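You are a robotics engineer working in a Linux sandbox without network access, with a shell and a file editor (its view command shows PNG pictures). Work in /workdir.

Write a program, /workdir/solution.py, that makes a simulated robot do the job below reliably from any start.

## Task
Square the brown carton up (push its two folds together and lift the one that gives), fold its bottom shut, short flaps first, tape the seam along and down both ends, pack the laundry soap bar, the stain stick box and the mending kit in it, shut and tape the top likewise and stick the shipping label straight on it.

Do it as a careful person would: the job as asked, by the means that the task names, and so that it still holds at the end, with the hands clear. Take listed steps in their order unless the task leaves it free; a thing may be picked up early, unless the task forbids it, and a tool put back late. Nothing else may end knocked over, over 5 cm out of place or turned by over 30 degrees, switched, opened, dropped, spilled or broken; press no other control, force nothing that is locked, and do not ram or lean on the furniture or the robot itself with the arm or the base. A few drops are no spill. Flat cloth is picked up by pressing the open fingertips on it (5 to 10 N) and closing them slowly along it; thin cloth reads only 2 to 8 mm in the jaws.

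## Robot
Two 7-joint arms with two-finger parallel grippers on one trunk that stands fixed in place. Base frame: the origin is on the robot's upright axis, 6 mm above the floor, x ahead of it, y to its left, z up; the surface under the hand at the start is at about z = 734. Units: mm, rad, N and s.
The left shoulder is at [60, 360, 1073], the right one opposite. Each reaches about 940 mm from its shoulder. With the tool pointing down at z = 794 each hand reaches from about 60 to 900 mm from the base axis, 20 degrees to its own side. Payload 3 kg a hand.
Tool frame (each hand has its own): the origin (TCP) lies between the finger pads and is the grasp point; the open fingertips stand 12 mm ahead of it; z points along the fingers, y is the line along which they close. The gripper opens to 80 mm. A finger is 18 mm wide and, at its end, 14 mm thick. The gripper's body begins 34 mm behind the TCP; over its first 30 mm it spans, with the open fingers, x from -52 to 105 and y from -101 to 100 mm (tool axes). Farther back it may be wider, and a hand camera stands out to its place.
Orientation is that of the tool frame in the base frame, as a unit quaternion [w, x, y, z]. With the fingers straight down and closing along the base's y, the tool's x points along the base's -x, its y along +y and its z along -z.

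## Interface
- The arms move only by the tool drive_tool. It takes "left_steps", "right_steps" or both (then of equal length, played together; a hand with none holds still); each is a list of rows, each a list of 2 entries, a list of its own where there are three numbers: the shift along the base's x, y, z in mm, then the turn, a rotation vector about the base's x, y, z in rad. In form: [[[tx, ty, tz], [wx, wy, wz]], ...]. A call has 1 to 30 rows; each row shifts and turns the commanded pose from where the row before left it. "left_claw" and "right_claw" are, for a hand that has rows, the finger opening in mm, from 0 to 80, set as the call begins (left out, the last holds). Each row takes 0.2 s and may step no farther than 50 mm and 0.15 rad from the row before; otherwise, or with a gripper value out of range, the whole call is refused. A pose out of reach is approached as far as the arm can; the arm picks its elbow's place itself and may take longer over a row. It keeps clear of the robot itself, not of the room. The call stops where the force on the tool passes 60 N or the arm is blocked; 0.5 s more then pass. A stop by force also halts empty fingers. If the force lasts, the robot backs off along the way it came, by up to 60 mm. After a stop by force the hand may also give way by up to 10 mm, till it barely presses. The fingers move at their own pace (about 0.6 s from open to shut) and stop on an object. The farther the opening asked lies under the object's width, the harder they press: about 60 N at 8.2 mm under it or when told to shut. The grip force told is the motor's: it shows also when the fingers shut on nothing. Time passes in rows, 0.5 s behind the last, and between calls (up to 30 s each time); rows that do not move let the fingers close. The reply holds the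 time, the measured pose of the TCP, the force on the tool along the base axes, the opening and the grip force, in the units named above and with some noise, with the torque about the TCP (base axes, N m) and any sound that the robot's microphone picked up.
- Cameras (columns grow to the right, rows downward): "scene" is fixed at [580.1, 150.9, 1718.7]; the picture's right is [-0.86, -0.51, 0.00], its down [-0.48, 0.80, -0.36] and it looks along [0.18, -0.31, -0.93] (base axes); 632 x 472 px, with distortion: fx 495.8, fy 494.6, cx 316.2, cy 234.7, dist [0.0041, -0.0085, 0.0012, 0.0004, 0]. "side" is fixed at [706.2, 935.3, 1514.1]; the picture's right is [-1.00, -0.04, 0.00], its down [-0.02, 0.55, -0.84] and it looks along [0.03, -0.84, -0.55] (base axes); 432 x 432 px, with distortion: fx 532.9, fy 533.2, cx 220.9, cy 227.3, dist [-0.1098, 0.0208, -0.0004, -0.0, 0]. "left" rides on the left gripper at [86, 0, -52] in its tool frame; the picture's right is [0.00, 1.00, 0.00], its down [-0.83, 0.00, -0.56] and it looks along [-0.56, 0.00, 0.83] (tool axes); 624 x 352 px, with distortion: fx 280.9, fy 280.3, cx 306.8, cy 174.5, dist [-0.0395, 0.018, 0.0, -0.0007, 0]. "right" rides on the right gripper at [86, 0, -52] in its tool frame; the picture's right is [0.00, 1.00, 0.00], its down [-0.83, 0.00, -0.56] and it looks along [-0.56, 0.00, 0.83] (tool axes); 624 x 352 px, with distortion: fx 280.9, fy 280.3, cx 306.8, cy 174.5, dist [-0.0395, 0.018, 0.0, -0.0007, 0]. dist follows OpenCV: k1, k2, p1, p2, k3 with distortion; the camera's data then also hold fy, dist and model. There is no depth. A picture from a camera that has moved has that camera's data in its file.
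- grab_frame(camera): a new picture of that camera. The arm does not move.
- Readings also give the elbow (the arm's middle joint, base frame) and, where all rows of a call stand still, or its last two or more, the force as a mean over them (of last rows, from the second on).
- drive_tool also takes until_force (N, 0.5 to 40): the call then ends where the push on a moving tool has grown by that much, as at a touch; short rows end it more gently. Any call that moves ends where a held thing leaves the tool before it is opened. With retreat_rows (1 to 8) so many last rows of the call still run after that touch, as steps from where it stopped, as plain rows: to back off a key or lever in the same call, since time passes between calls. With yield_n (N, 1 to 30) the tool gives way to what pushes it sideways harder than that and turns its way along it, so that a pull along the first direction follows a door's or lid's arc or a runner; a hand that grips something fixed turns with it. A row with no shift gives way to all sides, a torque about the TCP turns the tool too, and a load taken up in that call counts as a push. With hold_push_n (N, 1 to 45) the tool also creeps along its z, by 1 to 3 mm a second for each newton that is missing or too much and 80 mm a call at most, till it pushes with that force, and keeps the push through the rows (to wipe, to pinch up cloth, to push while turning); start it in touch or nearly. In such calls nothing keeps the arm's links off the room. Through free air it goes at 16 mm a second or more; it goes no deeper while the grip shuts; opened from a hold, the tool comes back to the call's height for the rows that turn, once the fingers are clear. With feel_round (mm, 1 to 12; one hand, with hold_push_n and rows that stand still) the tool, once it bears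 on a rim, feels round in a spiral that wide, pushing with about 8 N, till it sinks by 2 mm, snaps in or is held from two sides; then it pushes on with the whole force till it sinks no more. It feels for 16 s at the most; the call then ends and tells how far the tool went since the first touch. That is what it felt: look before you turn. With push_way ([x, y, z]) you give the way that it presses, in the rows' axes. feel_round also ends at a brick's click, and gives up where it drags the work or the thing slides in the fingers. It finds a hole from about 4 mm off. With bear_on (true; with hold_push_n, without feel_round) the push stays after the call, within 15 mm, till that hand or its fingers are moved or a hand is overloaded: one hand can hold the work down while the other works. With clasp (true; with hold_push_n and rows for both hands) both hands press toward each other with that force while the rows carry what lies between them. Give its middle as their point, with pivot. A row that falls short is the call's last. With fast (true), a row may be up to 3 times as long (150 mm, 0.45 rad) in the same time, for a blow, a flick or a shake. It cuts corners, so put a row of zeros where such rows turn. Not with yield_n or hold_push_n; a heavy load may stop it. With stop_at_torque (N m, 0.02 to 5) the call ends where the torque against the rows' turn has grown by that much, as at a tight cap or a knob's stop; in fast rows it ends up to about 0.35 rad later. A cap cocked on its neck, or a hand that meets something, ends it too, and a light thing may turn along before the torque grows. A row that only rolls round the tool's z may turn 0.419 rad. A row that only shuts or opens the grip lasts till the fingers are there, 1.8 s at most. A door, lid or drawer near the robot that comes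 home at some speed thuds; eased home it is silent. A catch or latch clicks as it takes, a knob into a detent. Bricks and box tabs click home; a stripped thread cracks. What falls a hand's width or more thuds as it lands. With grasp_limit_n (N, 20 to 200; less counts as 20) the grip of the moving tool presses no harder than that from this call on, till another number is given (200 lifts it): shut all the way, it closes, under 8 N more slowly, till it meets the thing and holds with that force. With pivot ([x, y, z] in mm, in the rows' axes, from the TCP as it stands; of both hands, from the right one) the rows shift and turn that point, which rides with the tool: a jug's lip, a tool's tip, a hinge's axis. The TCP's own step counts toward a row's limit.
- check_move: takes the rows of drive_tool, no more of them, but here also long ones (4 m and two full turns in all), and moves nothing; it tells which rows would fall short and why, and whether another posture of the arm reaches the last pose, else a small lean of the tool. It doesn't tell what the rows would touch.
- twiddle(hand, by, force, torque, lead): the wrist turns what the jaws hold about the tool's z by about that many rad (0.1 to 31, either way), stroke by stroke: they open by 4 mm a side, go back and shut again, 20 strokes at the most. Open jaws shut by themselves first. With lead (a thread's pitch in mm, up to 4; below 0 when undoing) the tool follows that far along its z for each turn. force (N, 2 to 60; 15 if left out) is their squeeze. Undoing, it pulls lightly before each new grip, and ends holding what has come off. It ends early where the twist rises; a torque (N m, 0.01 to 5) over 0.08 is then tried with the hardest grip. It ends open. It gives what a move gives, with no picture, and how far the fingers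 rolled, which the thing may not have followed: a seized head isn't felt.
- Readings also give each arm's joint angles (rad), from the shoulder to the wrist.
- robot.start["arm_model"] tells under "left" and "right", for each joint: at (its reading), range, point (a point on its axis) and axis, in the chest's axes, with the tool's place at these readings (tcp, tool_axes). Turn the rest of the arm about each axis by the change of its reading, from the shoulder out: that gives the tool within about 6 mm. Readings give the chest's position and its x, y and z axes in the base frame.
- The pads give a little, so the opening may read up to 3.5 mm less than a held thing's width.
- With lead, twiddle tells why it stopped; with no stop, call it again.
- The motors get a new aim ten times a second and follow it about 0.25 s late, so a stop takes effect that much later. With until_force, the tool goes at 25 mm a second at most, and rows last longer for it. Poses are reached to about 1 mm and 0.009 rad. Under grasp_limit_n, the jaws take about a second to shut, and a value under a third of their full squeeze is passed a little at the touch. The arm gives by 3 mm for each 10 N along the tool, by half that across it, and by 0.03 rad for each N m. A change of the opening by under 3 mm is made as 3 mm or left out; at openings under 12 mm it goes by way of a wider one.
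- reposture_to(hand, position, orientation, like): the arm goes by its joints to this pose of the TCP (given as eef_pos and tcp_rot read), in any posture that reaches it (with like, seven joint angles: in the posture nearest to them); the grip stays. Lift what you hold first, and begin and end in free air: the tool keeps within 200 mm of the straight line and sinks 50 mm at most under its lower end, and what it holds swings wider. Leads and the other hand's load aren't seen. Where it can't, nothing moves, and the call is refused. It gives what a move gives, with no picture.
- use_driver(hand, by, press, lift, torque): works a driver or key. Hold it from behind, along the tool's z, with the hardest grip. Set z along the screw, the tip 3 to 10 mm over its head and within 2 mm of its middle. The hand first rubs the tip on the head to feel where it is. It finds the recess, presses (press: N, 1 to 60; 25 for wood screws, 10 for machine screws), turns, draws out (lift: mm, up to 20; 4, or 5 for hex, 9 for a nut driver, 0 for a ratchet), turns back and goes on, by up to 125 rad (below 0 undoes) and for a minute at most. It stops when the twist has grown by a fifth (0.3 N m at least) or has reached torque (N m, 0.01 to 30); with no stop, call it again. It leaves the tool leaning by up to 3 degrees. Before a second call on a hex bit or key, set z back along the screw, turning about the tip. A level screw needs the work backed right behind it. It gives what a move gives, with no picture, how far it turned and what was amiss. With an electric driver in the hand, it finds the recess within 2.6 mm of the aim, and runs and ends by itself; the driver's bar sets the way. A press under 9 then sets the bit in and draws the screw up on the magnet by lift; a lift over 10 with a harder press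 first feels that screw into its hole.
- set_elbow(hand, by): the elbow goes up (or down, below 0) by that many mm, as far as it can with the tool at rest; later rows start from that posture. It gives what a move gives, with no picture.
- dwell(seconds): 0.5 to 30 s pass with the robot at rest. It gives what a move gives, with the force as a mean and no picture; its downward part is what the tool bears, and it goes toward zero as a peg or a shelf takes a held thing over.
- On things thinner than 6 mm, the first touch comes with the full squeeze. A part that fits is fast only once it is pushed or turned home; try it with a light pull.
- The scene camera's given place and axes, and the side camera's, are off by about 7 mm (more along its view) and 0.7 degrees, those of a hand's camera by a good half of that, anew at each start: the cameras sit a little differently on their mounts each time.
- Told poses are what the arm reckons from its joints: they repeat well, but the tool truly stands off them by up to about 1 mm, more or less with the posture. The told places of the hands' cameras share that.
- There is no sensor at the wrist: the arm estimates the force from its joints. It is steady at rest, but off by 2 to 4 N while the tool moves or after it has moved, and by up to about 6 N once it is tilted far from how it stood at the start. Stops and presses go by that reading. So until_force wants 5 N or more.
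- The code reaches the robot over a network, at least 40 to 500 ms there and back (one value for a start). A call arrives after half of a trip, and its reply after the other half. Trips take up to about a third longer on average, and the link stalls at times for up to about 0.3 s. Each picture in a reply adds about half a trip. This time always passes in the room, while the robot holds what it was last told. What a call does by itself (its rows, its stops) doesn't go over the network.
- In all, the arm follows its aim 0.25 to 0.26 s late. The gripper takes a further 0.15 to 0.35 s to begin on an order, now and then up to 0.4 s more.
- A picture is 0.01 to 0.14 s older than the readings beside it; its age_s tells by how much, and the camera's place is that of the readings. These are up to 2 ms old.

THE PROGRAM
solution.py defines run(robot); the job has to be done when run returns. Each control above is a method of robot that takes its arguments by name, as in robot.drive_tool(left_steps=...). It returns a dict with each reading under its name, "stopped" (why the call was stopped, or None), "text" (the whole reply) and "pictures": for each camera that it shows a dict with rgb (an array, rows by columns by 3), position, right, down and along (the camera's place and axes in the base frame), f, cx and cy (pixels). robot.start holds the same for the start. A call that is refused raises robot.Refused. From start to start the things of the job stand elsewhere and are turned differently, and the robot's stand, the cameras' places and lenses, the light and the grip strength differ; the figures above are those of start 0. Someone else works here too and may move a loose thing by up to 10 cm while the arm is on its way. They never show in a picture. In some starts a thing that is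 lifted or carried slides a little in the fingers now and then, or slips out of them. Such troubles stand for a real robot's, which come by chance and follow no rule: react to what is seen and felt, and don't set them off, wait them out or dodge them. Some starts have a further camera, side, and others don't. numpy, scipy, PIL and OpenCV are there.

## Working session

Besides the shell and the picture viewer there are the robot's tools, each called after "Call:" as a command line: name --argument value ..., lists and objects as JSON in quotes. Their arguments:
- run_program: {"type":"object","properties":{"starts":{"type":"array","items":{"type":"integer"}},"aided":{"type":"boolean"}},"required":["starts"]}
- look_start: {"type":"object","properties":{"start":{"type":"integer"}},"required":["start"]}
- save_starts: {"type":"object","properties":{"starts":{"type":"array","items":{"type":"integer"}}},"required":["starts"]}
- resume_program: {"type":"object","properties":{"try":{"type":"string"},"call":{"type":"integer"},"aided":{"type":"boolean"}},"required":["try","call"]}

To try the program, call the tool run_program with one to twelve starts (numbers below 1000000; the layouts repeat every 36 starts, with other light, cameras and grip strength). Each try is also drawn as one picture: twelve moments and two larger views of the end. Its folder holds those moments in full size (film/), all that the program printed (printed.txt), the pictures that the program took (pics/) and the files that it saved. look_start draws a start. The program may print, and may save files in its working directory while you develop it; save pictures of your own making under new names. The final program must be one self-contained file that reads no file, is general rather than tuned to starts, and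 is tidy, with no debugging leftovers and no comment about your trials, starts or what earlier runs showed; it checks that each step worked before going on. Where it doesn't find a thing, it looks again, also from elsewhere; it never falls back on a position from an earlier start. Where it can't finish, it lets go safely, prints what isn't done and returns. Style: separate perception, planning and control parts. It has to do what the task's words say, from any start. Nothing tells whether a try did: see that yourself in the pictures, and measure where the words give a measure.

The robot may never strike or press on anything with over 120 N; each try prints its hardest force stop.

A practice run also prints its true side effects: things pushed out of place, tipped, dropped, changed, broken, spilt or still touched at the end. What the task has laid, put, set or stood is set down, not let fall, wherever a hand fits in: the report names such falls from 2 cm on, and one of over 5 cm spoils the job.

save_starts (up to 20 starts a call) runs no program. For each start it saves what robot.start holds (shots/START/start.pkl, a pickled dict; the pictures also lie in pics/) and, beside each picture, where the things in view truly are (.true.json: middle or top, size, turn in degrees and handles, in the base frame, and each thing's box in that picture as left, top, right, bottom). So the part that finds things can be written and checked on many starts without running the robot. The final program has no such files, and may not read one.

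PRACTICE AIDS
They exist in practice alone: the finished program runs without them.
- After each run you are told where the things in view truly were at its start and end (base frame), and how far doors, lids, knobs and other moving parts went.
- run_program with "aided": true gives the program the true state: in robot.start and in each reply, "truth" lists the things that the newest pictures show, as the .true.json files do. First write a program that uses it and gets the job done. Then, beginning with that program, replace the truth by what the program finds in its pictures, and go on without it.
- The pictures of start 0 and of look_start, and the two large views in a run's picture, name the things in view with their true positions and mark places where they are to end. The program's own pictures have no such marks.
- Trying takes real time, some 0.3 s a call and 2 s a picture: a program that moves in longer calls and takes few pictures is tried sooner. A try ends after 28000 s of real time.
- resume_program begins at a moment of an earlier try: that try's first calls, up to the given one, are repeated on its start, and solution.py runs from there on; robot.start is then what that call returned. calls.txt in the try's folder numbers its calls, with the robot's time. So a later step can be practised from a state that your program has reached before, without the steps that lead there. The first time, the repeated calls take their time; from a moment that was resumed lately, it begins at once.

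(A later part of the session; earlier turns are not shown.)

```bash
cd /workdir && cat src/20_poses.py src/25_plan.py | head -c 29500
```

```text
# ----------------------------------------------------------------------------
# Planning I: the hands' poses for each step, in the frame of the thing handled
# ----------------------------------------------------------------------------

def sin(degrees):
    return np.sin(rad(degrees))


def cos(degrees):
    return np.cos(rad(degrees))


def tip(point, z, x):
    """The tool's pose with the middle between its fingertips at that point."""
    return Pose(point - FINGERTIP * unit(z), axes(z, x))


def at_left_fold(x, y, z, lean):
    """The edges of both fingertips at a point of the left fold."""
    outward = vec(0, cos(lean), -sin(lean))
    return tip(vec(x, y, z) + 9 * outward, vec(0, -sin(lean), -cos(lean)), outward)


def at_right_fold(x, y, z, lean):
    """The open hand over the carton, the pad edge of its outer finger at a point of the right fold."""
    return tip(vec(x, y + 40 * cos(lean), z + 40 * sin(lean)), vec(0, sin(lean), -cos(lean)), -X)


def raising(x, angle, slide, off=0.):
    """Both hands on the folds with the end walls at that angle; the carton slides right as it opens."""
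    squeeze = np.interp(angle, (2, 15, 30), (10, 6, 2))
    lean = np.clip(angle - 50, 8, 30)
    height = 1 + 17 * sin(lean)
    inward, up = squeeze * unit((240 + 170 * cos(angle), 170 * sin(angle)))
    shift = -Y * slide * np.interp(angle, (15, 50), (0, 1))
    left = at_left_fold(x, LEFT_FOLD - squeeze + 3 * sin(angle) ** 4 - max(height - 8, 0) * cos(angle), height, lean)
    right = at_right_fold(x, -120 - 170 * cos(angle) - 4 * sin(angle) + inward,
                          2 + 170 * sin(angle) - .7 * up + 4 * sin(angle) ** 4, 15)
    return {"left": left + shift + off * Y, "right": right + shift + off * -Y}


def racking(x, angle, off=0., clear=None):
    """The right hand hooked over the tube's upper right corner, its inner finger pressing on top or clear of it."""
    press = np.interp(angle, (70, 85, 100, 112, 135), (6, 17, 17, 10, 6)) if clear is None else -clear
    return at_right_fold(x, -123 - 170 * cos(angle) - off, 8 + 170 * sin(angle) - press, 3)


def backing(x, angle, off=0.):
    """The left hand as a stop for the tube's foot, giving way to the wall that comes over it."""
    return raising(x, min(angle, 80), 0, off)["left"] + Y * np.interp(angle, (83, 100), (0, 26))


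def clasping(hand, half):
    """Flat fingertips on the face at that distance along y, the camera toward z."""
    return tip(Y * SIDE[hand] * half, -Y * SIDE[hand], Z)


def tumbling(start, goal, size, way, lift):
    """The poses of a box's middle during a quarter turn about its y axis, just above the table."""
    return [start.toward(goal, part) @ Pose(Z * (lift + (size[2] * cos(90 * part) + size[0] * sin(90 * part)) / 2),
                                            turn(Y * way * part * np.pi / 2)) for part in np.linspace(0, 1, 7)]


def on_short_flap(hand, facing, height, angle):
    """The open hand beyond the carton's end, its inner finger on the short flap."""
    radius = np.interp(angle, (-25, 0, 90), (64, 58, 42))
    x = 122 - radius * sin(angle) + 9 * cos(angle) + 47
    z = height - 6 + radius * cos(angle) + 4 * sin(angle)
    return tip(vec(SIDE[hand] * x, -12 * facing, z), vec(0, facing * sin(12), -cos(12)), Y * facing)


def on_long_flap(hand, height, angle, radius=55, lean=25):
    side = SIDE[hand]
    outward, normal = vec(0, side * cos(lean), -sin(lean)), vec(0, side * cos(angle), sin(angle))
    point = vec(0, side * (85 - radius * sin(angle)), height - 3 + radius * cos(angle))
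    return tip(point + normal * (4 + 8 * abs(normal @ outward)), vec(0, -side * sin(lean), -cos(lean)), outward)


def pinching_flap(side, facing, height):
    return tip(vec(0, side * 87, height + 57), -Z, X * facing)


def straddling(z):
    """The open hand with a finger on each long flap, near the seam's near end."""
    return tip(vec(-85, 0, z), -Z, -X)


def steadying(z):
    """The left hand on the left long flap, leaning out of the gun's way."""
    return tip(vec(0, 62, z), vec(0, -sin(35), -cos(35)), Y)


def holding_gun(back, lean):
    return Pose(GUN_GRASP - back * X, axes(vec(sin(lean), 0, -cos(lean)), -X))


def gun_at(x, z, tilt, y=0.):
    """The gun with its roller at that point, its handle tilted from upright toward the near end."""
    rotation = turn(-Y * rad(tilt)) @ np.c_[-Z, X, -Y]
    return Pose(vec(x, y, z) - rotation @ GUN_ROLLER, rotation)


# The roller's way: x, height over the shut top, the gun's tilt and, where it is off the seam, y.
TAPE_APPROACH = [(100, 60, 0, -200), (150, 40, 0, -100), (150, 30, 0), (147, -57, 0)]
TAPE_UP = [(128, -57, 0), (128, 0, 0), (128, 4, 10), (124, 7, 20), (115, 7, 25), (86, 7, 25)]
TAPE_ALONG = [(-20, 7, 40), (-120, 7, 40)]
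TAPE_DOWN = [(-135, 7, 41), (-141, 1, 42), (-140, -6, 43), (-130, -7, 45), (-130, -19, 49), (-130, -49, 56), (-130, -59, 57)]
TAPE_CUT = [(-131, -59, 38)]
TAPE_LEAVE = [(-160, -39, 38), (-160, 41, 20), (-160, 50, 20, -200)]


def pinching_label(x, z, slope, swing):
    """The fingers on the faces of the label's sloping end, the hand swung aside in that end's plane."""
    return tip(vec(x, 0, z), vec(cos(slope), 0, -sin(slope)) * cos(swing) + Y * sin(swing), Y)


def peeling(swing):
    way = [(-85, 14), (-37, 8.5), (-37, 18), (-42, 48), (-57, 98)]
    return [pinching_label(x - 6 * abs(sin(swing)), FEEDER_HEIGHT + z, 30, swing) for x, z in way]


def laying(swing):
    """The label's far edge touches down first; the hand then swings about that edge."""
    way = [(48, 35, 25), (48, 35, -3), (35, 40, 0), (25, 47, 0), (15, 55, 0), (7, 60, 0), (1, 62, 0), (-2, 62, 0)]
    return [pinching_label(LABEL_LONG / 2 - 80 * cos(rise) - 17 * cos(slope), 80 * sin(rise) + 17 * sin(slope) + up,
                           slope, swing) for rise, slope, up in way]


def holding_good(name, lean):
    """The hand near one end of a good that reaches out under the camera."""
    length, _, height = GOODS[name]
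    return tip(vec(13 - length / 2, 0, height - 19), vec(-sin(lean), 0, -cos(lean)), X)


def eyeing_good(name):
    """The hand over a good, turned as for the grip and tilted so that its camera looks down on it."""
    return holding_good(name, -20) + vec(-10, 0, 110)


# Where the fingertips let each good go: x, z and the hand's roll. The kit lies on the other two.
SLOTS = {SOAP: (25, 38, 17), STICK: (-25, 40, -17), KIT: (0, 62, 0)}


def stowing(name, up=0.):
    """The hand in the open carton, leaning toward its camera so that it fits between the long walls."""
    x, z, roll = SLOTS[name]
    rotation = turn(-Y * rad(roll)) @ axes(vec(0, sin(30), -cos(30)), -Y)
    return tip(vec(x, 63, z + up), rotation[:, 2], rotation[:, 0])


def pressing(point, yaw, slant=0 * X):
    return tip(point, slant - Z, -vec(cos(yaw), sin(yaw), 0))


# Both hands' first looks: x, half the distance between the hands, their turn inward and their tilt.
SURVEY = [(400, 270, 0, 0), (520, 240, 45, 12), (640, 210, 85, 0)]
# Looks for a missing thing: the shift from where it is expected, azimuth, pitch and distance.
SEARCH = [((0, 0), 0, 70, 330), ((0, 0), -50, 60, 380), ((0, 0), 50, 60, 380), ((-150, 0), 0, 85, 420),
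          ((0, 200), 0, 70, 420), ((0, -200), 0, 70, 420), ((150, 0), -20, 60, 420)]


def viewing(target, azimuth, pitch, distance):
    along = vec(cos(azimuth) * cos(pitch), sin(azimuth) * cos(pitch), -sin(pitch))
    return Pose(target - distance * along, axes(along, vec(-sin(azimuth), cos(azimuth), 0))) @ CAMERA.inverse()


# ----------------------------------------------------------------------------
# Planning II: reach, clearance, and the choice of places and grips
# ----------------------------------------------------------------------------

NO_LOAD = np.zeros((0, 4))

# Poses that a hand (or, with no hand, a thing) goes through; load holds balls (x, y, z, radius) that go along.
Stroke = namedtuple("Stroke", "hand poses gap load", defaults=(80, NO_LOAD))
Plan = namedtuple("Plan", "option strokes")

HAND_BALLS = np.array(
    [(0, y, -59, 22) for y in range(-80, 81, 20)] + [(0, y, -80, 30) for y in range(-72, 73, 36)]
    + [(x, y, -47, 10) for x in (-10, 10) for y in (-91, 91)]
    + [(-40, y, z, 13) for y in (-6, 6) for z in (-58, -72)]
    + [(95, 0, -69, 19), (60, 0, -82, 12), (-50, -50, -130, 18)] + [(0, 0, z, 44) for z in (-140, -175, -210, -240)], float)
GUN_BALLS = vec((39, 9, 29, 58), (100, -35, 29, 32), (135, -42, 29, 32), (-135, -18, 29, 22))
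LABEL_BALLS = vec((-20, 0, 45, 25), (20, 0, 45, 25), (-20, 0, 90, 30), (20, 0, 90, 30))


def finger_balls(gap):
    return np.array([(0, side * (gap / 2 + out), z, radius) for side in (1, -1)
                     for out, z, radius in ((7, 4, 9), (8, -9, 9.5), (12, -25, 13))])


def carried(balls, pose):
    return np.c_[pose(balls[:, :3]), balls[:, 3]]


def edge_balls(size, bottom):
    """Points along the edges of a box whose middle lies over the origin."""
    corners = block(*[(-side / 2, side / 2) for side in size[:2]], (bottom, bottom + size[2]))
    points = np.vstack([np.linspace(a, b, int(np.linalg.norm(b - a) / 25) + 2)
                        for a, b in itertools.combinations(corners, 2) if np.count_nonzero(a - b) == 1])
    return np.c_[points, np.full(len(points), 3.)]


class Box(namedtuple("Box", "pose low high rounding", defaults=(0,))):
    def distance(self, points):
        def outside(beyond):
            return np.linalg.norm(np.maximum(beyond, 0), axis=-1) + np.minimum(beyond.max(-1), 0)

        local = self.pose.local(points)
        beyond = np.maximum(self.low - local, local - self.high)
        return outside(np.stack([outside(beyond[..., :2]) - self.rounding, beyond[..., 2]], -1))


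class Scene:
    """What is known of the table and the things on it."""

    def __init__(self):
        self.table = 740.
        self.top = None
        self.poses = {}
        self.shapes = {name: [(size * (-.5, -.5, 0), size * (.5, .5, 1))] for name, size in GOODS.items()}
        self.shapes[CARTON] = [((-HALF_TUBE, RIGHT_FOLD, 0), (HALF_TUBE, LEFT_FOLD, 14))]
        self.shapes[GUN] = [((-153, -30, 0), (0, -6, 47)), (GUN_HUB * (1, 1, 0), GUN_HUB, 54), ((50, -63, 0), (154, -18, 58))]
        self.shapes[LABEL] = [((-33, -60, 0), (85, 60, FEEDER_HEIGHT)), ((-57, -38, 70), (0, 38, 77))]

    def set_carton(self, pose, size):
        self.poses[CARTON] = pose
        self.shapes[CARTON] = [(np.multiply(size, (-.5, -.5, 0)), np.multiply(size, (.5, .5, 1)))]

    def obstacles(self, *without):
        boxes = [Box(pose, *shape) for name, pose in self.poses.items() if name not in without + (BOARD,)
                 for shape in self.shapes[name]]
        if BOARD in self.poses:
            boxes.append(Box(self.poses[BOARD] @ Pose(0 * X, turn(Y * rad(23))), (0, -240, -50), (150, 240, 310)))
        return boxes

    def carton_walls(self, pose):
        return [Box(pose @ flat(0, 0, 0, yaw), low, (HALF_LONG, HALF_WIDE, OPEN_HEIGHT)) for yaw in (0, np.pi)
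                for low in ((HALF_LONG - 4, -HALF_WIDE, 0), (-HALF_LONG, HALF_WIDE - 4, 0))]

    def overhang(self, pose, size):
        """How far a corner of that footprint reaches over the table's edge; below 0 where none does."""
        corners = pose(block((-size[0] / 2, size[0] / 2), (-size[1] / 2, size[1] / 2), [0]))
        return -min(cv2.pointPolygonTest(self.top, (x, y), True) for x, y, _ in corners)


class Arm:
    """The kinematics of one arm, for many postures at once."""

    EASY = vec(.2, -.1, .1, 2.2, 0, 1, 0)

    def __init__(self, start, hand):
        model, chest = start["arm_model"][hand], Pose(start["chest position"], np.array(start["chest axes"]).T)
        self.zero = np.array(model["at"])
        self.low, self.high = np.array(model["range"]).T
        self.points, self.axes = chest(model["point"]), np.array([chest.R @ unit(axis) for axis in model["axis"]])
        self.tool = chest @ Pose(model["tcp"], np.array(model["tool_axes"]).T)
        self.crosses = np.array([np.cross(np.eye(3), axis) for axis in self.axes])

    def forward(self, joints):
        """The tool's places and rotations, and a point on each joint's axis with that axis."""
        rotation, shift = np.tile(np.eye(3), (len(joints), 1, 1)), np.zeros((len(joints), 3))
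        points, ways = np.empty((2, len(joints), 7, 3))
        for k, cross in enumerate(self.crosses):
            points[:, k], ways[:, k] = rotation @ self.points[k] + shift, rotation @ self.axes[k]
            angle = (joints[:, k] - self.zero[k])[:, None, None]
            rotation = rotation @ (np.eye(3) + np.sin(angle) * cross + (1 - np.cos(angle)) * (cross @ cross))
            shift = points[:, k] - rotation @ self.points[k]
        return rotation @ self.tool.p + shift, rotation @ self.tool.R, points, ways

    def solve(self, places, rotations, joints, rounds):
        """Postures for the poses, found from the given ones, and their slack; the last joint is left free."""
        middle, half = (self.low + self.high) / 2, (self.high - self.low) / 2
        for left in range(rounds, -1, -1):
            tool, rotation, points, ways = self.forward(joints)
            miss = np.c_[(places - tool) / 300, rotvec(rotations @ rotation.transpose(0, 2, 1))]
            if not left:
                break
            rates = np.concatenate([np.cross(ways, tool[:, None] - points) / 300, ways], 2)
            jacobian = rates.transpose(0, 2, 1)
            ease = .4 * ((joints - middle) / half) ** 7 * (1, 1, 1, 1, 1, 1, 0) + .03 * (joints - self.EASY) * (1, 1, 1, 0, 0, 0, 0)
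            ease = -ease[..., None] * (left > 4)
            step = (ease + rates @ np.linalg.solve(jacobian @ rates + 2e-3 * np.eye(6), miss[..., None] - jacobian @ ease))[..., 0]
            joints = joints + step / np.maximum(1, np.abs(step).max(1, keepdims=True) / .35)
            joints[:, :6] = np.clip(joints[:, :6], self.low[:6], self.high[:6])
        slack = np.minimum(joints - self.low - (0, 0, 0, .25, 0, 0, 0), self.high - joints)[:, :6].min(1)
        return joints, np.where(300 * np.linalg.norm(miss, axis=1) < 3, slack, -1)

    def roll_to(self, rotations, joints):
        """The postures with their last joint turned as near to the rotations as it can bring them."""
        _, rotation, _, ways = self.forward(joints)
        rest = Rotation.from_matrix(rotations @ rotation.transpose(0, 2, 1)).as_quat()
        return joints + np.outer(wrap(2 * np.arctan2(np.sum(rest[:, :3] * ways[:, 6], 1), rest[:, 3])), np.eye(7)[6])

    def follow(self, places, rotations):
        """Postures along each of several ways, and the least slack to a joint's limit on each."""
        postures, slack = self._follow_from(self.EASY, places, rotations)
        for twist in (1.5, -1.5):
            tight = np.flatnonzero(slack < .15)
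            if len(tight):
                others, gained = self._follow_from(self.EASY + twist * np.eye(7)[4], places[tight], rotations[tight])
                better = gained > slack[tight] + .1
                postures[tight[better]], slack[tight[better]] = others[better], gained[better]
        return postures, slack

    def _follow_from(self, seed, places, rotations):
        joints, postures, slacks = np.tile(seed, (len(places), 1)), [], []
        for k in range(places.shape[1]):
            joints, slack = self.solve(places[:, k], rotations[:, k], self.roll_to(rotations[:, k], joints), 14 if k else 30)
            postures.append(joints)
            slacks.append(slack)
        postures = np.stack(postures, 1)
        roll = postures[:, :, 6]
        off_middle = (roll.min(1) + roll.max(1) - self.low[6] - self.high[6]) / 2
        roll += (wrap(off_middle) - off_middle)[:, None]
        return postures, np.min(slacks + [roll.min(1) - self.low[6], self.high[6] - roll.max(1)], 0)

    def wrist_balls(self, joints):
        """The middles of balls, 56 mm in radius, that fill the wrist and the forearm."""
        _, _, points, ways = self.forward(joints.reshape(-1, 7))
        wrist = [points[:, 4] + off * ways[:, 5] for off in (30, -15, -55, -90)]
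        forearm = [points[:, 4] + part * (points[:, 3] - points[:, 4]) for part in (.25, .5, .75, 1)]
        return np.stack(wrist + forearm, 1).reshape(*joints.shape[:-1], -1, 3)


def stacked(ways):
    return np.array([[pose.p for pose in way] for way in ways]), np.array([[pose.R for pose in way] for way in ways])


def shortfall(value, wanted):
    """A cost that grows as a value falls short of what is wanted, without bound below 0."""
    return np.where(value > 0, 3 * np.maximum(1 - value / wanted, 0) ** 2, np.inf)


class Planner:
    """Chooses, among the ways of doing a step, one within reach and clear of the other things."""

    TUBE = vec(2 * HALF_TUBE, 2 * HALF_LONG, 2 * HALF_WIDE)
    STANDING = vec(2 * HALF_LONG, 2 * HALF_WIDE, OPEN_HEIGHT)

    def __init__(self, start, scene):
        self.arms = {hand: Arm(start, hand) for hand in HANDS}
        self.scene = scene

    def _room(self, centres, radii, obstacles, floor=True):
        gaps = [box.distance(centres) for box in obstacles] + [centres[..., 2] - self.scene.table + (20 if floor else 1e3)]
        return (np.min(gaps, 0) - radii).min(-1)

    def _hand_room(self, stroke, places, rotations, obstacles, floor=True):
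        """The clearance of a hand and its load at each of the poses."""
        def centres(balls):
            return places[..., None, :] + balls[:, :3] @ np.swapaxes(rotations, -1, -2)

        if stroke.hand is None:
            return self._room(centres(stroke.load), stroke.load[:, 3], obstacles, floor=False)
        light = np.r_[finger_balls(stroke.gap), stroke.load]
        return np.minimum(self._room(centres(light), light[:, 3], obstacles, floor=False),
                          self._room(centres(HAND_BALLS), HAND_BALLS[:, 3], obstacles, floor))

    def _arm_cost(self, strokes, obstacles):
        arm = self.arms[strokes[0].hand]
        postures, slack = arm.follow(*stacked([stroke.poses for stroke in strokes]))
        return shortfall(slack - .03, .4) + shortfall(self._room(arm.wrist_balls(postures), 62, obstacles).min(1), 25)

    def choose(self, options, strokes_of, obstacles, cost_of=lambda option: 0, room=20, least=0):
        """The option that costs least, counting tight clearance and tight reach, as a plan; or None."""
        options = list(options)
        costs = np.array([cost_of(option) for option in options], float)
        plans = {k: strokes_of(options[k]) for k in np.flatnonzero(np.isfinite(costs))}

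        def charge(batch, cost_of_strokes):
            for number in range(len(plans[batch[0]])):
                batch = [k for k in batch if np.isfinite(costs[k])]
                if batch:
                    costs[batch] += cost_of_strokes([plans[k][number] for k in batch])

        def hand_cost(strokes):
            ways = stacked([stroke.poses for stroke in strokes])
            return shortfall(self._hand_room(strokes[0], *ways, obstacles).min(1) - least, room)

        if plans:
            charge(list(plans), hand_cost)
        order, done, best = np.argsort(costs), 0, np.inf
        while done < len(order) and costs[order[done]] < best - .3:
            charge(order[done:done + 150], lambda strokes: self._arm_cost(strokes, obstacles) if strokes[0].hand else 0)
            done += 150
            best = costs[order[:done]].min()
        if not np.isfinite(best):
            return None
        winner = order[np.argmin(costs[order[:done]])]
        return Plan(options[winner], plans[winner])

    def route(self, stroke, start, joints, obstacles):
        """A way up, across and down to the stroke's first pose, and the posture wanted before going down."""
        arm, goal = self.arms[stroke.hand], stroke.poses[0]
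        wanted = arm.follow(*stacked([stroke.poses]))[0][0, 0]
        parts = np.r_[0, 0, np.linspace(0, 1, 13), 1, 1]
        seeds = joints + np.outer(parts, wanted - joints)
        rotations = arm.forward(seeds)[1]
        rotations[:3], rotations[-3:] = start.R, goal.R
        lifts = np.arange(0, 401, 25.)
        places = np.tile(start.p + np.outer(parts, goal.p - start.p), (len(lifts), 1, 1))
        places[:, 2:-2, 2] = np.maximum(places[:, 2:-2, 2], min(start.p[2], goal.p[2]) + lifts[:, None])
        places[:, [1, -2]] = (places[:, [0, -1]] + places[:, [2, -3]]) / 2
        postures, slack = arm.solve(places.reshape(-1, 3), np.tile(rotations, (len(lifts), 1, 1)), np.tile(seeds, (len(lifts), 1)), 20)
        postures, slack = postures.reshape(len(lifts), -1, 7), slack.reshape(len(lifts), -1)
        room = np.minimum(self._hand_room(stroke, places, rotations, obstacles), self._room(arm.wrist_balls(postures), 56, obstacles))
        room = np.minimum(room, places[..., 2] - self.scene.table - FINGERTIP)
        sweep = np.linalg.norm((goal.p - start.p)[:2]) + 100 * np.linalg.norm(rotvec(goal.R @ start.R.T))
        needed = np.minimum(30, np.minimum(room[0, 0] + .3 * sweep * parts, room[0, -1] + .3 * sweep * (1 - parts)))
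        cost = lifts / 400 + np.maximum(needed - room, 0).max(1) / 15 + np.maximum(-room, 0).max(1) + 3 * (slack < 0).sum(1)
        best = np.argmin(cost)
        return [Pose(p, R) for p, R in zip(places[best, 2:-2], rotations[2:-2])], postures[best, -3]

    def viewpoint(self, hand, target, azimuths, pitch, distance, obstacles):
        """A stroke to where the hand's camera sees the target, or None; earlier azimuths are preferred."""
        plan = self.choose(itertools.product(range(len(azimuths)), (0, 12, -12, 24), (1, 1.2, 1.45)),
                           lambda o: [Stroke(hand, [viewing(target, azimuths[o[0]], pitch + o[1], distance * o[2])])],
                           obstacles, lambda o: o[0] / 4 + abs(o[1]) / 30 + 2 * o[2], room=50)
        return plan and plan.strokes[0]

    def table_touch(self, is_bare):
        """Where a hand can feel the table's height."""
        spots = [pose for pose in self._places([0], (200, 400), 40)
                 if self.scene.overhang(pose, (70, 70)) < 0 and is_bare(pose(block((-25, 0, 25), (-25, 0, 25), [0])))]
        return self.choose(itertools.product(HANDS, spots), lambda o: [Stroke(o[0], [pressing(o[1].p, 0)], 14)],
                           self.scene.obstacles(), lambda o: self._distance(o[0], o[1].p) / 500, least=12)

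    def flat_carton_press(self, shift):
        """The press on the flat carton by which it is drawn along the table."""
        carton = self.scene.poses[CARTON]
        return self.choose(itertools.product(HANDS, range(-120, 61, 30)),
                           lambda o: [Stroke(o[0], [carton @ pressing(vec(0, -60, 14) + part * shift, o[1]) for part in (0, 1)], 50)],
                           self.scene.obstacles(CARTON), lambda o: abs(o[1]) / 200)

    def _squaring_strokes(self, carton, x, slide):
        stages = [raising(x, 2, slide, 16)] + [raising(x, angle, slide) for angle in (15, 33, 45, 60, 80)]
        tube = carton @ Pose(-Y * slide)
        return [Stroke("left", [carton @ stage["left"] for stage in stages] + [tube @ backing(x, 100)], 36),
                Stroke("right", [carton @ stage["right"] for stage in stages] + [tube @ racking(x, 135)])]

    def squaring(self, shifts, without=()):
        """How far the flat carton is shifted first, where the hands push its folds, and how far it slides as it opens."""
        carton = self.scene.poses[CARTON]
        sheet, middle = vec(2 * HALF_TUBE, LEFT_FOLD - RIGHT_FOLD, 0), Pose(Y * (LEFT_FOLD + RIGHT_FOLD) / 2)

        def strokes_of(option):
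            shift, x, slide = option
            tube = carton @ Pose(shift - Y * slide)
            return ([Stroke(None, [carton @ Pose(part * shift) @ middle for part in (.5, 1)], load=edge_balls(sheet - (10, 10, 0), 10))]
                    + self._squaring_strokes(carton @ Pose(shift), x, slide)
                    + self._tumble_strokes(tube, tube, self.TUBE, *self.TUBE_GRIPS[0]))

        def cost_of(option):
            shift, x, slide = option
            pose = carton @ Pose(shift)
            shifting = 1 + np.linalg.norm(shift) / 150 + shortfall(80 - self.scene.overhang(pose @ middle, sheet), 50)
            return abs(x) / 40 + slide / 150 + (shifting if shift.any() else 0)

        return self.choose(itertools.product(shifts, (0, -12, 12), (100, 130, 160)), strokes_of,
                           self.scene.obstacles(CARTON, *without), cost_of, room=10, least=5)

    def making_room(self):
        """The fewest loose things that have to be moved aside for squaring, and the plan for squaring then."""
        shifts = [vec(x, y, 0) for x in range(-120, 41, 20) for y in range(-60, 21, 10)]
        for count in range(5):
            for without in itertools.combinations((GUN, *GOODS), count):
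                plan = self.squaring(shifts, without)
                if plan:
                    return without, plan
        raise Failure("there is no room to square the carton")

    def room_left_by(self, name, pose, strokes):
        """The clearance that a thing at that pose leaves to the strokes."""
        boxes = [Box(pose, *shape) for shape in self.scene.shapes[name]]
        return min(self._hand_room(stroke, *stacked([stroke.poses]), boxes, floor=False).min() for stroke in strokes)

    def _places(self, yaws, reach=(120, 150), pitch=30):
        """Poses on the table round the carton's present place."""
        x, y, _ = self.scene.poses[CARTON].p
        return [flat(x + dx, y + dy, self.scene.table, rad(yaw)) for dx in np.arange(-reach[0], reach[0] + 1, pitch)
                for dy in np.arange(-reach[1], reach[1] + 1, pitch) for yaw in yaws]

    def _place_cost(self, pose, size):
        return (shortfall(22 - self.scene.overhang(pose, size), 35)
                + np.linalg.norm(pose.p - self.scene.poses[CARTON].p) / 600)

    def _footprint(self, *poses):
        return Stroke(None, poses, load=edge_balls(self.STANDING * (1, 1, 0), 20))

    def _distance(self, hand, point):
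        return np.linalg.norm((point - self.arms[hand].points[1])[:2])

    def short_flap_facing(self, hand, pose):
        """A hand that has far to reach turns its camera away, so as to lean toward the robot."""
        return -1 if self._distance(hand, pose(X * SIDE[hand] * 130)) > 690 else 1

    def _short_flap_strokes(self, pose, height):
        return [Stroke(hand, [pose @ on_short_flap(hand, self.short_flap_facing(hand, pose), height, angle)
                              for angle in (-20, 90, 165)]) for hand in HANDS]

    def _tumble_strokes(self, start, goal, size, way, contact, roll):
        middles = tumbling(start, goal, size, way, 0)[::2]
        grip = Pose(contact, turn(Y * rad(roll)))
        return [Stroke(None, middles[1:], load=edge_balls(size, -size[2] / 2))] + [
            Stroke(hand, [middle @ grip @ clasping(hand, size[1] / 2 + off)
                          for middle, off in zip(middles[:1] + middles + middles[-1:], (20, 0, 0, 0, 0, 20))], 30)
            for hand in HANDS]

    TUBE_GRIPS = [(1, vec(-22, 0, 50), -45), (1, vec(-25, 0, 55), -75)]

    def standing_up(self):
        """How the tube is clasped by its end walls and where it is stood, bottom up."""
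        tube = self.scene.poses[CARTON]

        def strokes_of(option):
            return (self._tumble_strokes(tube, option[0], self.TUBE, *option[1:])
                    + self._short_flap_strokes(option[0] @ flat(0, 0, 0, np.pi / 2), OPEN_HEIGHT))

        goals = self._places((-10, 0, 15, 30), (80, 80), 40) + [tube]
        return self.choose([(goal, *grip) for goal in goals for grip in self.TUBE_GRIPS], strokes_of, self.scene.obstacles(CARTON),
                           lambda o: self._place_cost(o[0], self.TUBE[::-1]) + abs(o[0].yaw))

    FLIP_CONTACTS = (vec(-35, 0, 55), vec(-40, 0, 40))

    def flipping(self, half, way=None):
        """One of the two quarter turns, clasped by the long walls, that turn the carton over."""
        start, size = self.scene.poses[CARTON], self.STANDING[::-1] if half else self.STANDING
        goals = self._places((-10, 0, 10), (60, 30)) + [start]
        options = [(goal, sense, self.FLIP_CONTACTS[half] * (sense, 1, 1), roll - 45 * sense)
                   for goal in goals for sense in ([way] if way else (1, -1)) for roll in (-45, -20, 0)]
        return self.choose(options, lambda o: self._tumble_strokes(start, o[0], size, *o[1:]),
                           self.scene.obstacles(CARTON), lambda o: self._place_cost(o[0], size[::-1]))

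    def tape_stroke(self, carton, height, hold):
        way = TAPE_APPROACH + TAPE_UP[-1:] + TAPE_ALONG + TAPE_DOWN[-1:] + TAPE_LEAVE
        poses = [(carton + Z * height) @ gun_at(*station) @ hold for station in way]
        return Stroke("right", poses, 22, carried(GUN_BALLS, hold.inverse()))

    def gun_grip(self):
        """How the gun is held; the plan's option is the hand's pose in the gun's frame."""
        gun = self.scene.poses[GUN]
        holds = {holding_gun(back, lean): lean / 25 for back, lean in ((0, 0), (0, 7), (0, 13), (22, 22), (26, 32))}
        return self.choose(holds, lambda hold: [Stroke("right", [gun @ hold + Z * up for up in (90, 0, 150)], 56)],
                           self.scene.obstacles(GUN), holds.get)

    def taping_place(self, height):
        """Where the carton stands, seam toward the robot, to have its long flaps shut and taped."""
        hold, grip = self.gun_grip_apart()

        def strokes_of(pose):
            strokes = [self._footprint(pose), s
```

```bash
cd /workdir && cat src/20_poses.py src/25_plan.py | tail -c +29400; cat src/30_control.py
```

```text
 self.gun_grip_apart()

        def strokes_of(pose):
            strokes = [self._footprint(pose), self.tape_stroke(pose, height, hold),
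                       Stroke("left", [pose @ straddling(height), pose @ steadying(height)])]
            strokes += [Stroke(hand, [pose @ on_long_flap(hand, height, angle) for angle in (-20, 95)], 60) for hand in HANDS]
            if height == OPEN_HEIGHT:
                return strokes + self._tumble_strokes(pose, flat(*pose.p, 0), self.STANDING, 1, self.FLIP_CONTACTS[0], -65)[1:]
            return strokes + [Stroke("left", [(pose + Z * height) @ step for step in laying(0)[::7]], 0)]

        def cost_of(pose):
            return self._place_cost(pose, self.STANDING) + shortfall(self._room_beside(pose, height + 50, grip), 20)

        return self.choose(self._places((-10, 0, 10, 20, 30, 40)), strokes_of, self.scene.obstacles(CARTON), cost_of)

    def gun_grip_apart(self):
        carton = self.scene.poses.pop(CARTON)
        plan = self.gun_grip()
        self.scene.poses[CARTON] = carton
        if plan is None:
            raise Failure("the tape gun is out of reach")
        return plan.option, plan.strokes[0]

    def _room_beside(self, carton, height, stroke):
        box = Box(carton, (-HALF_LONG, -HALF_WIDE, 0), (HALF_LONG, HALF_WIDE, height))
        return self._hand_room(stroke, *stacked([stroke.poses]), [box]).min()

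    def packing_place(self):
        """Where the open carton stands to be packed and have its short flaps folded, and which hand packs."""
        goods = [self.scene.poses[name].p + 20 * Z for name in GOODS if name in self.scene.poses]

        def strokes_of(option):
            pose, hand = option
            return ([self._footprint(pose)] + self._short_flap_strokes(pose, SHUT_HEIGHT)
                    + [Stroke(hand, [pose @ stowing(name, up) for name in (SOAP, STICK) for up in (200, 0)], 50)])

        def cost_of(option):
            pose, hand = option
            box = Box(pose, -self.STANDING * (.5, .5, 0), self.STANDING * (.5, .5, 1))
            return (self._place_cost(pose, self.STANDING) + abs(pose.yaw - np.pi / 2) / 2
                    + shortfall(770 - self._distance(hand, pose.p), 10) + shortfall(960 - self._distance("left", pose.p), 10)
                    + sum(shortfall(box.distance(good), 170) + max(self._distance(hand, good) - 790, 0) / 150
                          + max(110 - box.distance(good + 150 * unit(self.arms[hand].points[1] - good)), 0) / 100 for good in goods))

        return self.choose(itertools.product(self._places((75, 90, 105, 120)), HANDS), strokes_of, self.scene.obstacles(CARTON), cost_of)

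    def turning(self, goal, height):
        """How the carton, pinched by a long flap, is slid and turned to the goal."""
        start, obstacles = self.scene.poses[CARTON], self.scene.obstacles(CARTON)
        nearer = wrap(goal.yaw - start.yaw, np.pi)

        def way_of(via, angle):
            turned = [flat(*via.p, start.yaw + part * angle) for part in np.linspace(0, 1, 9)]
            return [start] + turned + [Pose(goal.p, turned[-1].R)]

        def strokes_of(option):
            way, hand, side, facing = option
            return [Stroke(hand, [pose @ pinching_flap(side, facing, height) for pose in way], 50)]

        def cost_of(way):
            detour = np.linalg.norm(way[1].p - start.p) + np.linalg.norm(way[1].p - goal.p)
            return detour / 400 + shortfall(60 - max(self.scene.overhang(pose, self.STANDING) for pose in way[1::2]), 60)

        for angle in (nearer, nearer - np.copysign(np.pi, nearer)):
            ways = [way_of(via, angle) for via in self._places([0], (100, 140), 20)]
            plan = self.choose(ways, lambda way: [self._footprint(*way[1:-1])], obstacles, cost_of)
            for hand in ("right", "left") if plan else ():
                pinch = self.choose(itertools.product([plan.option], [hand], (1, -1), (1, -1)), strokes_of, obstacles)
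                if pinch:
                    return pinch
        return None

    GRIPS = [(end, lean, play) for lean in (26, 15, 5) for end in (0, np.pi) for play in (20, 12)]

    def _grip_stroke(self, hand, name, pose, end, lean, play):
        pose = pose @ flat(0, 0, 0, end)
        way = [eyeing_good(name)] + [holding_good(name, lean) + Z * up for up in (40, 0)]
        return Stroke(hand, [pose @ step for step in way], GOODS[name][1] + play)

    def good_grip(self, hand, name):
        return self.choose(self.GRIPS, lambda o: [self._grip_stroke(hand, name, self.scene.poses[name], *o)],
                           self.scene.obstacles(name), lambda o: -o[1] / 15 - o[2] / 20, room=10, least=4)

    def dragging_free(self, packer, name):
        """How a good that the packing hand cannot take is drawn to where it can."""
        return self._dragging(name, self.GRIPS[::2], lambda pose, grip: [self._grip_stroke(packer, name, pose, *grip)],
                              lambda pose, grip: -grip[1] / 30)

    def dragging_aside(self, name, strokes):
        """How a good is drawn out of the way of the strokes."""
        return self._dragging(name, [None], lambda pose, _: [],
                              lambda pose, _: shortfall(self.room_left_by(name, pose, strokes) - 12, 10))

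    def _dragging(self, name, variants, strokes_there, cost_there):
        """Where there is no free way, the good may nudge the other goods along."""
        pose, size = self.scene.poses[name], GOODS[name]
        outline = edge_balls(size * (1, 1, 0), 10)

        def strokes_of(option):
            shift, variant = option
            return ([Stroke(None, [pose + part * shift for part in np.linspace(.2, 1, 5)], load=outline)]
                    + strokes_there(pose + shift, variant))

        def cost_of(option):
            shift, variant = option
            return np.linalg.norm(shift) / 80 + cost_there(pose + shift, variant) + shortfall(-self.scene.overhang(pose + shift, size), 15)

        def press_of(option):
            hand, yaw, lean, off = option
            spot = pose(off, 0, size[2])
            press = pressing(spot, yaw, sin(lean) * unit((spot - self.arms[hand].points[1]) * (1, 1, 0)))
            return [Stroke(hand, [press + part * plan.option[0] for part in (0, .5, 1)], 14)]

        shifts = [length * vec(cos(way), sin(way), 0) for length in range(30, 241, 30) for way in range(0, 360, 15)]
        presses = list(itertools.product(HANDS, range(-180, 180, 20), (0, 13), (0, -24, 24)))
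        for obstacles in (self.scene.obstacles(name), self.scene.obstacles(*GOODS)):
            plan = self.choose(itertools.product(shifts, variants), strokes_of, obstacles, cost_of, room=18)
            press = plan and self.choose(presses, press_of, obstacles, lambda o: abs(o[1]) / 300 + o[2] / 10 + abs(o[3]) / 30)
            if press:
                return press
        return None

    def label_spot(self, side):
        return self.scene.poses[CARTON] @ Pose((0, side * 44, SHUT_HEIGHT))

    def labelling(self):
        """Which hand peels and lays the label, and how far it is swung aside."""
        def strokes_of(option):
            hand, swing = option
            return [Stroke(hand, [self.scene.poses[LABEL] @ pose for pose in peeling(swing)]
                           + [self.label_spot(1) @ pose for pose in laying(swing)], 24)]

        return self.choose(itertools.product(HANDS, range(-45, 46, 15)), strokes_of, self.scene.obstacles(CARTON, LABEL),
                           lambda o: abs(o[1]) / 60)


# ----------------------------------------------------------------------------
# Control: moving the arms, and pointing their cameras
# ----------------------------------------------------------------------------

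class Stopped(Failure):
    """A move ended before its goal."""


def along(way, part):
    place = part * (len(way) - 1)
    k = min(int(place), len(way) - 2)
    return way[k].toward(way[k + 1], place - k)


def rows_between(start, goal, step, twist):
    return max(np.linalg.norm(goal.p - start.p) / step, np.linalg.norm(rotvec(goal.R @ start.R.T)) / twist)


class Arms:
    """Drives the hands through poses and keeps the latest readings."""

    STIFFNESS = 3.

    def __init__(self, robot, planner):
        self.robot, self.planner, self.scene = robot, planner, planner.scene
        self.reading = robot.start
        self.aim = {hand: self.pose(hand) for hand in HANDS}
        self.heard = ""

    def pose(self, hand):
        w, x, y, z = self.reading[hand + "_tcp_rot"]
        return Pose(self.reading[hand + "_eef_pos"], Rotation.from_quat((x, y, z, w)).as_matrix())

    def force(self, hand):
        return vec(*self.reading[hand + "_force"])

    def joints(self, hand):
        return vec(*self.reading[hand + "_joint angles"])

    def gap(self, hand):
        return self.reading[hand + "_finger_gap"]

    def squeeze(self, hand):
        return self.reading[hand + "_grasp_force"]

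    def _note(self, reading):
        self.reading = reading
        self.heard += " ".join(line for line in reading["text"].splitlines() if line.startswith("heard"))

    def _on_aim(self, hand):
        return rows_between(self.pose(hand), self.aim[hand], 7 + .7 * np.linalg.norm(self.force(hand)), .12) < 1

    def move(self, ways, step=45., twist=.14, rest=0, jaws=None, **options):
        """Takes the hands together through their poses; tells whether until_force ended the move."""
        passed = {hand: [self.aim[hand]] for hand in ways}
        for goals in zip(*ways.values()):
            count = max(rows_between(passed[hand][-1], goal, step, twist) for hand, goal in zip(ways, goals))
            parts = np.linspace(0, 1, max(int(np.ceil(count - 1e-3)), 1) + 1)[1:]
            for hand, goal in zip(ways, goals):
                passed[hand] += [passed[hand][-1].toward(goal, part) for part in parts]
        rows = {hand: [[(b.p - a.p).tolist(), rotvec(b.R @ a.R.T).tolist()] for a, b in zip(poses, poses[1:])]
                + [[[0, 0, 0], [0, 0, 0]]] * rest for hand, poses in passed.items()}
        options.update({hand + "_claw": float(gap) for hand, gap in (jaws or {}).items()})
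        for first in range(0, max(map(len, rows.values())), 30):
            self._note(self.robot.drive_tool(**{hand + "_steps": rows[hand][first:first + 30] for hand in ways}, **options))
            self.aim.update({hand: poses[:first + 31][-1] for hand, poses in passed.items()})
            reason = self.reading["stopped"]
            if reason or not all(map(self._on_aim, ways)):
                self.aim.update({hand: self.pose(hand) for hand in ways})
                if reason and "until_force" in options:
                    return True
                raise Stopped(reason or "a hand fell short of its goal")
        return False

    def go(self, hand, *poses, **options):
        return self.move({hand: poses}, **options)

    def shift(self, hands, by, **options):
        return self.move({hand: [self.aim[hand] + by] for hand in hands}, **options)

    def jaws(self, hand, gap, limit=200):
        self.go(hand, self.aim[hand], jaws={hand: gap}, rest=2, grasp_limit_n=limit)

    def wait(self, seconds):
        for _ in range(int(np.ceil(seconds / 30))):
            self._note(self.robot.dwell(seconds=max(seconds / np.ceil(seconds / 30), .5)))

    def press(self, hand, force, reach):
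        """Goes down in small steps, from just above a thing, until it bears that force."""
        free, start = self.force(hand)[2], self.aim[hand].p[2]
        while self.force(hand)[2] - free < force:
            if start - self.aim[hand].p[2] >= reach:
                return False
            self.shift([hand], -Z * max((force + free - self.force(hand)[2]) / self.STIFFNESS, .7), rest=2)
        return True

    def _reposture(self, hand, pose, joints):
        x, y, z, w = Rotation.from_matrix(pose.R).as_quat()
        try:
            self._note(self.robot.reposture_to(hand=hand, position=pose.p.tolist(), orientation=[w, x, y, z], like=joints.tolist()))
        except self.robot.Refused:
            return False
        self.aim[hand] = self.pose(hand)
        return True

    def obstacles(self, moving, without=()):
        """The things on the table and the hands that stand still."""
        shapes = (((-55, -101, -260), (60, 101, -37)), ((0, -20, -90), (114, 20, -50)), ((-9, -55, -40), (9, 55, 12)))
        return self.scene.obstacles(*without) + [Box(self.aim[hand], *shape) for hand in HANDS if hand not in moving for shape in shapes]

    def travel(self, *strokes, above=0., without=(), twist=.14, open_jaws=True):
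        """Takes hands through free air to the start of their strokes, or to that far above it."""
        strokes = {stroke.hand: stroke._replace(poses=[stroke.poses[0] + Z * above, *stroke.poses]) for stroke in strokes}
        obstacles = self.obstacles(strokes, without)
        routes = {hand: self.planner.route(stroke, self.aim[hand], self.joints(hand), obstacles) for hand, stroke in strokes.items()}
        count = max(sum(rows_between(a, b, 42, .93 * twist) for a, b in zip(way, way[1:])) for way, _ in routes.values())
        parts = np.linspace(0, 1, int(count) + 2)
        jaws = {hand: stroke.gap for hand, stroke in strokes.items() if open_jaws}
        try:
            self.move({hand: [along(way, part) for part in parts] for hand, (way, _) in routes.items()}, 49, 1.06 * twist, jaws=jaws)
        except Stopped:
            if self.reading["stopped"] or not all([self._reposture(hand, way[-1], joints) for hand, (way, joints) in routes.items()]):
                raise
        for hand, (way, joints) in routes.items():
            if np.abs(self.joints(hand) - joints).max() > .5:
                self._reposture(hand, way[-1], joints)
        self.move({hand: stroke.poses[:1] for hand, stroke in strokes.items()}, 30, rest=1)

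    def parking(self, hand):
        return Stroke(hand, [Pose((380, {"left": 460, "right": -600}[hand], self.scene.table + 330), DOWN)])

    def park(self, *hands):
        self.travel(*map(self.parking, hands))


class Eyes:
    """Keeps the scene up to date from the hands' cameras."""

    def __init__(self, robot, arms):
        self.robot, self.arms, self.planner, self.scene = robot, arms, arms.planner, arms.scene
        self.mounts = {hand: np.zeros(6) for hand in HANDS}
        self.chroma = {}

    def snap(self, hand):
        picture = self.robot.grab_frame(camera=hand)["pictures"][hand]
        view = View(picture, self.mounts[hand], self.arms.gap(hand), self.chroma.get(hand))
        self.chroma[hand] = view.chroma
        return view

    def look(self, target, azimuths, pitch, distance):
        """Views of the target; azimuths names the hands, each with its ways of looking, best first."""
        obstacles = self.arms.obstacles(azimuths)
        strokes = [self.planner.viewpoint(hand, target, ways, pitch, distance, obstacles) for hand, ways in azimuths.items()]
        strokes = [stroke for stroke in strokes if stroke]
        if strokes:
            self.arms.travel(*strokes)
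        return [self.snap(stroke.hand) for stroke in strokes]

    def survey(self):
        """Finds the table and the things on it, and learns how the cameras sit on their mounts."""
        scene, views = self.scene, []
        for x, spread, yaw, tilt in SURVEY:
            rotations = {hand: turn(-Z * SIDE[hand] * rad(yaw)) @ turn(Y * rad(tilt)) @ DOWN for hand in HANDS}
            middle = scene.poses[CARTON].p[1] - 70 if CARTON in scene.poses else -150
            self.arms.travel(*[Stroke(hand, [Pose((x, middle + SIDE[hand] * spread, scene.table + 300), rotations[hand])]) for hand in HANDS])
            views += map(self.snap, HANDS)
            if CARTON not in scene.poses:
                scene.poses.update((CARTON, pose) for pose in (find_flat_carton([view], scene.table) for view in views[-2:]) if pose)
        if CARTON not in scene.poses:
            raise Failure("the carton was not found")
        self._take_stock(views, 12)
        scene.table = self._touch_table(views)
        self._take_stock(views, .3)
        for name in (GUN, LABEL, *GOODS):
            if name not in scene.poses:
                self.seek(name)

    def _take_stock(self, views, height_doubt):
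        scene = self.scene
        scene.poses[CARTON] = calibrate(views, list(self.mounts.values()), scene.poses[CARTON], scene.table, height_doubt)
        scene.table = scene.poses[CARTON].p[2]
        scene.top = find_table_top(views, scene.table)
        if scene.top is None:
            raise Failure("the table was not found")
        found = {name: find(name, views, scene.table) for name in (BOARD, GUN, LABEL, *GOODS)}
        scene.poses.update((name, pose) for name, pose in found.items() if pose)

    def _touch_table(self, views):
        plan = self.planner.table_touch(lambda points: ground_map(views, "table", points).min() > .6)
        if plan is None:
            raise Failure("no bare spot of the table is in reach")
        hand = plan.strokes[0].hand
        self.arms.travel(plan.strokes[0], above=35)
        self.arms.shift([hand], -22 * Z, step=6, rest=1)
        if not self.arms.shift([hand], -35 * Z, step=2.5, until_force=6):
            raise Failure("the table was not felt")
        height = self.arms.pose(hand).p[2] - FINGERTIP
        self.arms.shift([hand], 60 * Z, step=20)
        return height

    def update(self, views, *names):
        """Takes the things' places from the views; tells whether any has moved."""
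        moved = False
        for name in names:
            known = self.scene.poses[name]
            if in_sight(name, known, views):
                found = track(name, known, views) or find(name, views, self.scene.table)
                if found:
                    self.scene.poses[name] = found
                else:
                    self.seek(name)
                moved |= not found or np.linalg.norm(found.p - known.p) > 7 or abs(wrap(found.yaw - known.yaw, np.pi)) > .12
        return moved

    def seek(self, name):
        """Looks for a thing from one place after another."""
        scene, hand = self.scene, "right" if name in (GUN, CARTON) else "left"
        middle = scene.poses[name].p if name in scene.poses else scene.poses[CARTON].p + Y * SIDE[hand] * 300
        self.arms.park(*set(HANDS) - {hand})
        for shift, azimuth, pitch, distance in SEARCH:
            views = self.look(middle + vec(*shift, 0), {hand: (azimuth, azimuth / 2, 0)}, pitch, distance)
            found = find(name, views, scene.table)
            if found:
                scene.poses[name] = found
                return
        raise Failure(f"the {name} was not found")

    def round_carton(self, height):
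        """A view of the carton from each hand's side."""
        return self.look(self.scene.poses[CARTON].p + Z * height, {"left": (-50, -35, -65), "right": (50, 35, 65)}, 48, 430)

    def measure_standing(self, height, long_flaps=(), short_flaps=()):
        """Updates the standing carton's place from new views; the flaps' angles are as expected."""
        for _ in range(2):
            views = self.round_carton(height / 2 + 30)
            found = fit_standing(views, self.scene.poses[CARTON], height, long_flaps, short_flaps)
            if found:
                top = height + FLAP * cos(min(found.long_flaps, default=90))
                self.scene.set_carton(found.pose, (2 * HALF_LONG, 2 * HALF_WIDE, top))
                return found, views
        raise Failure("the carton does not stand as it should")
```

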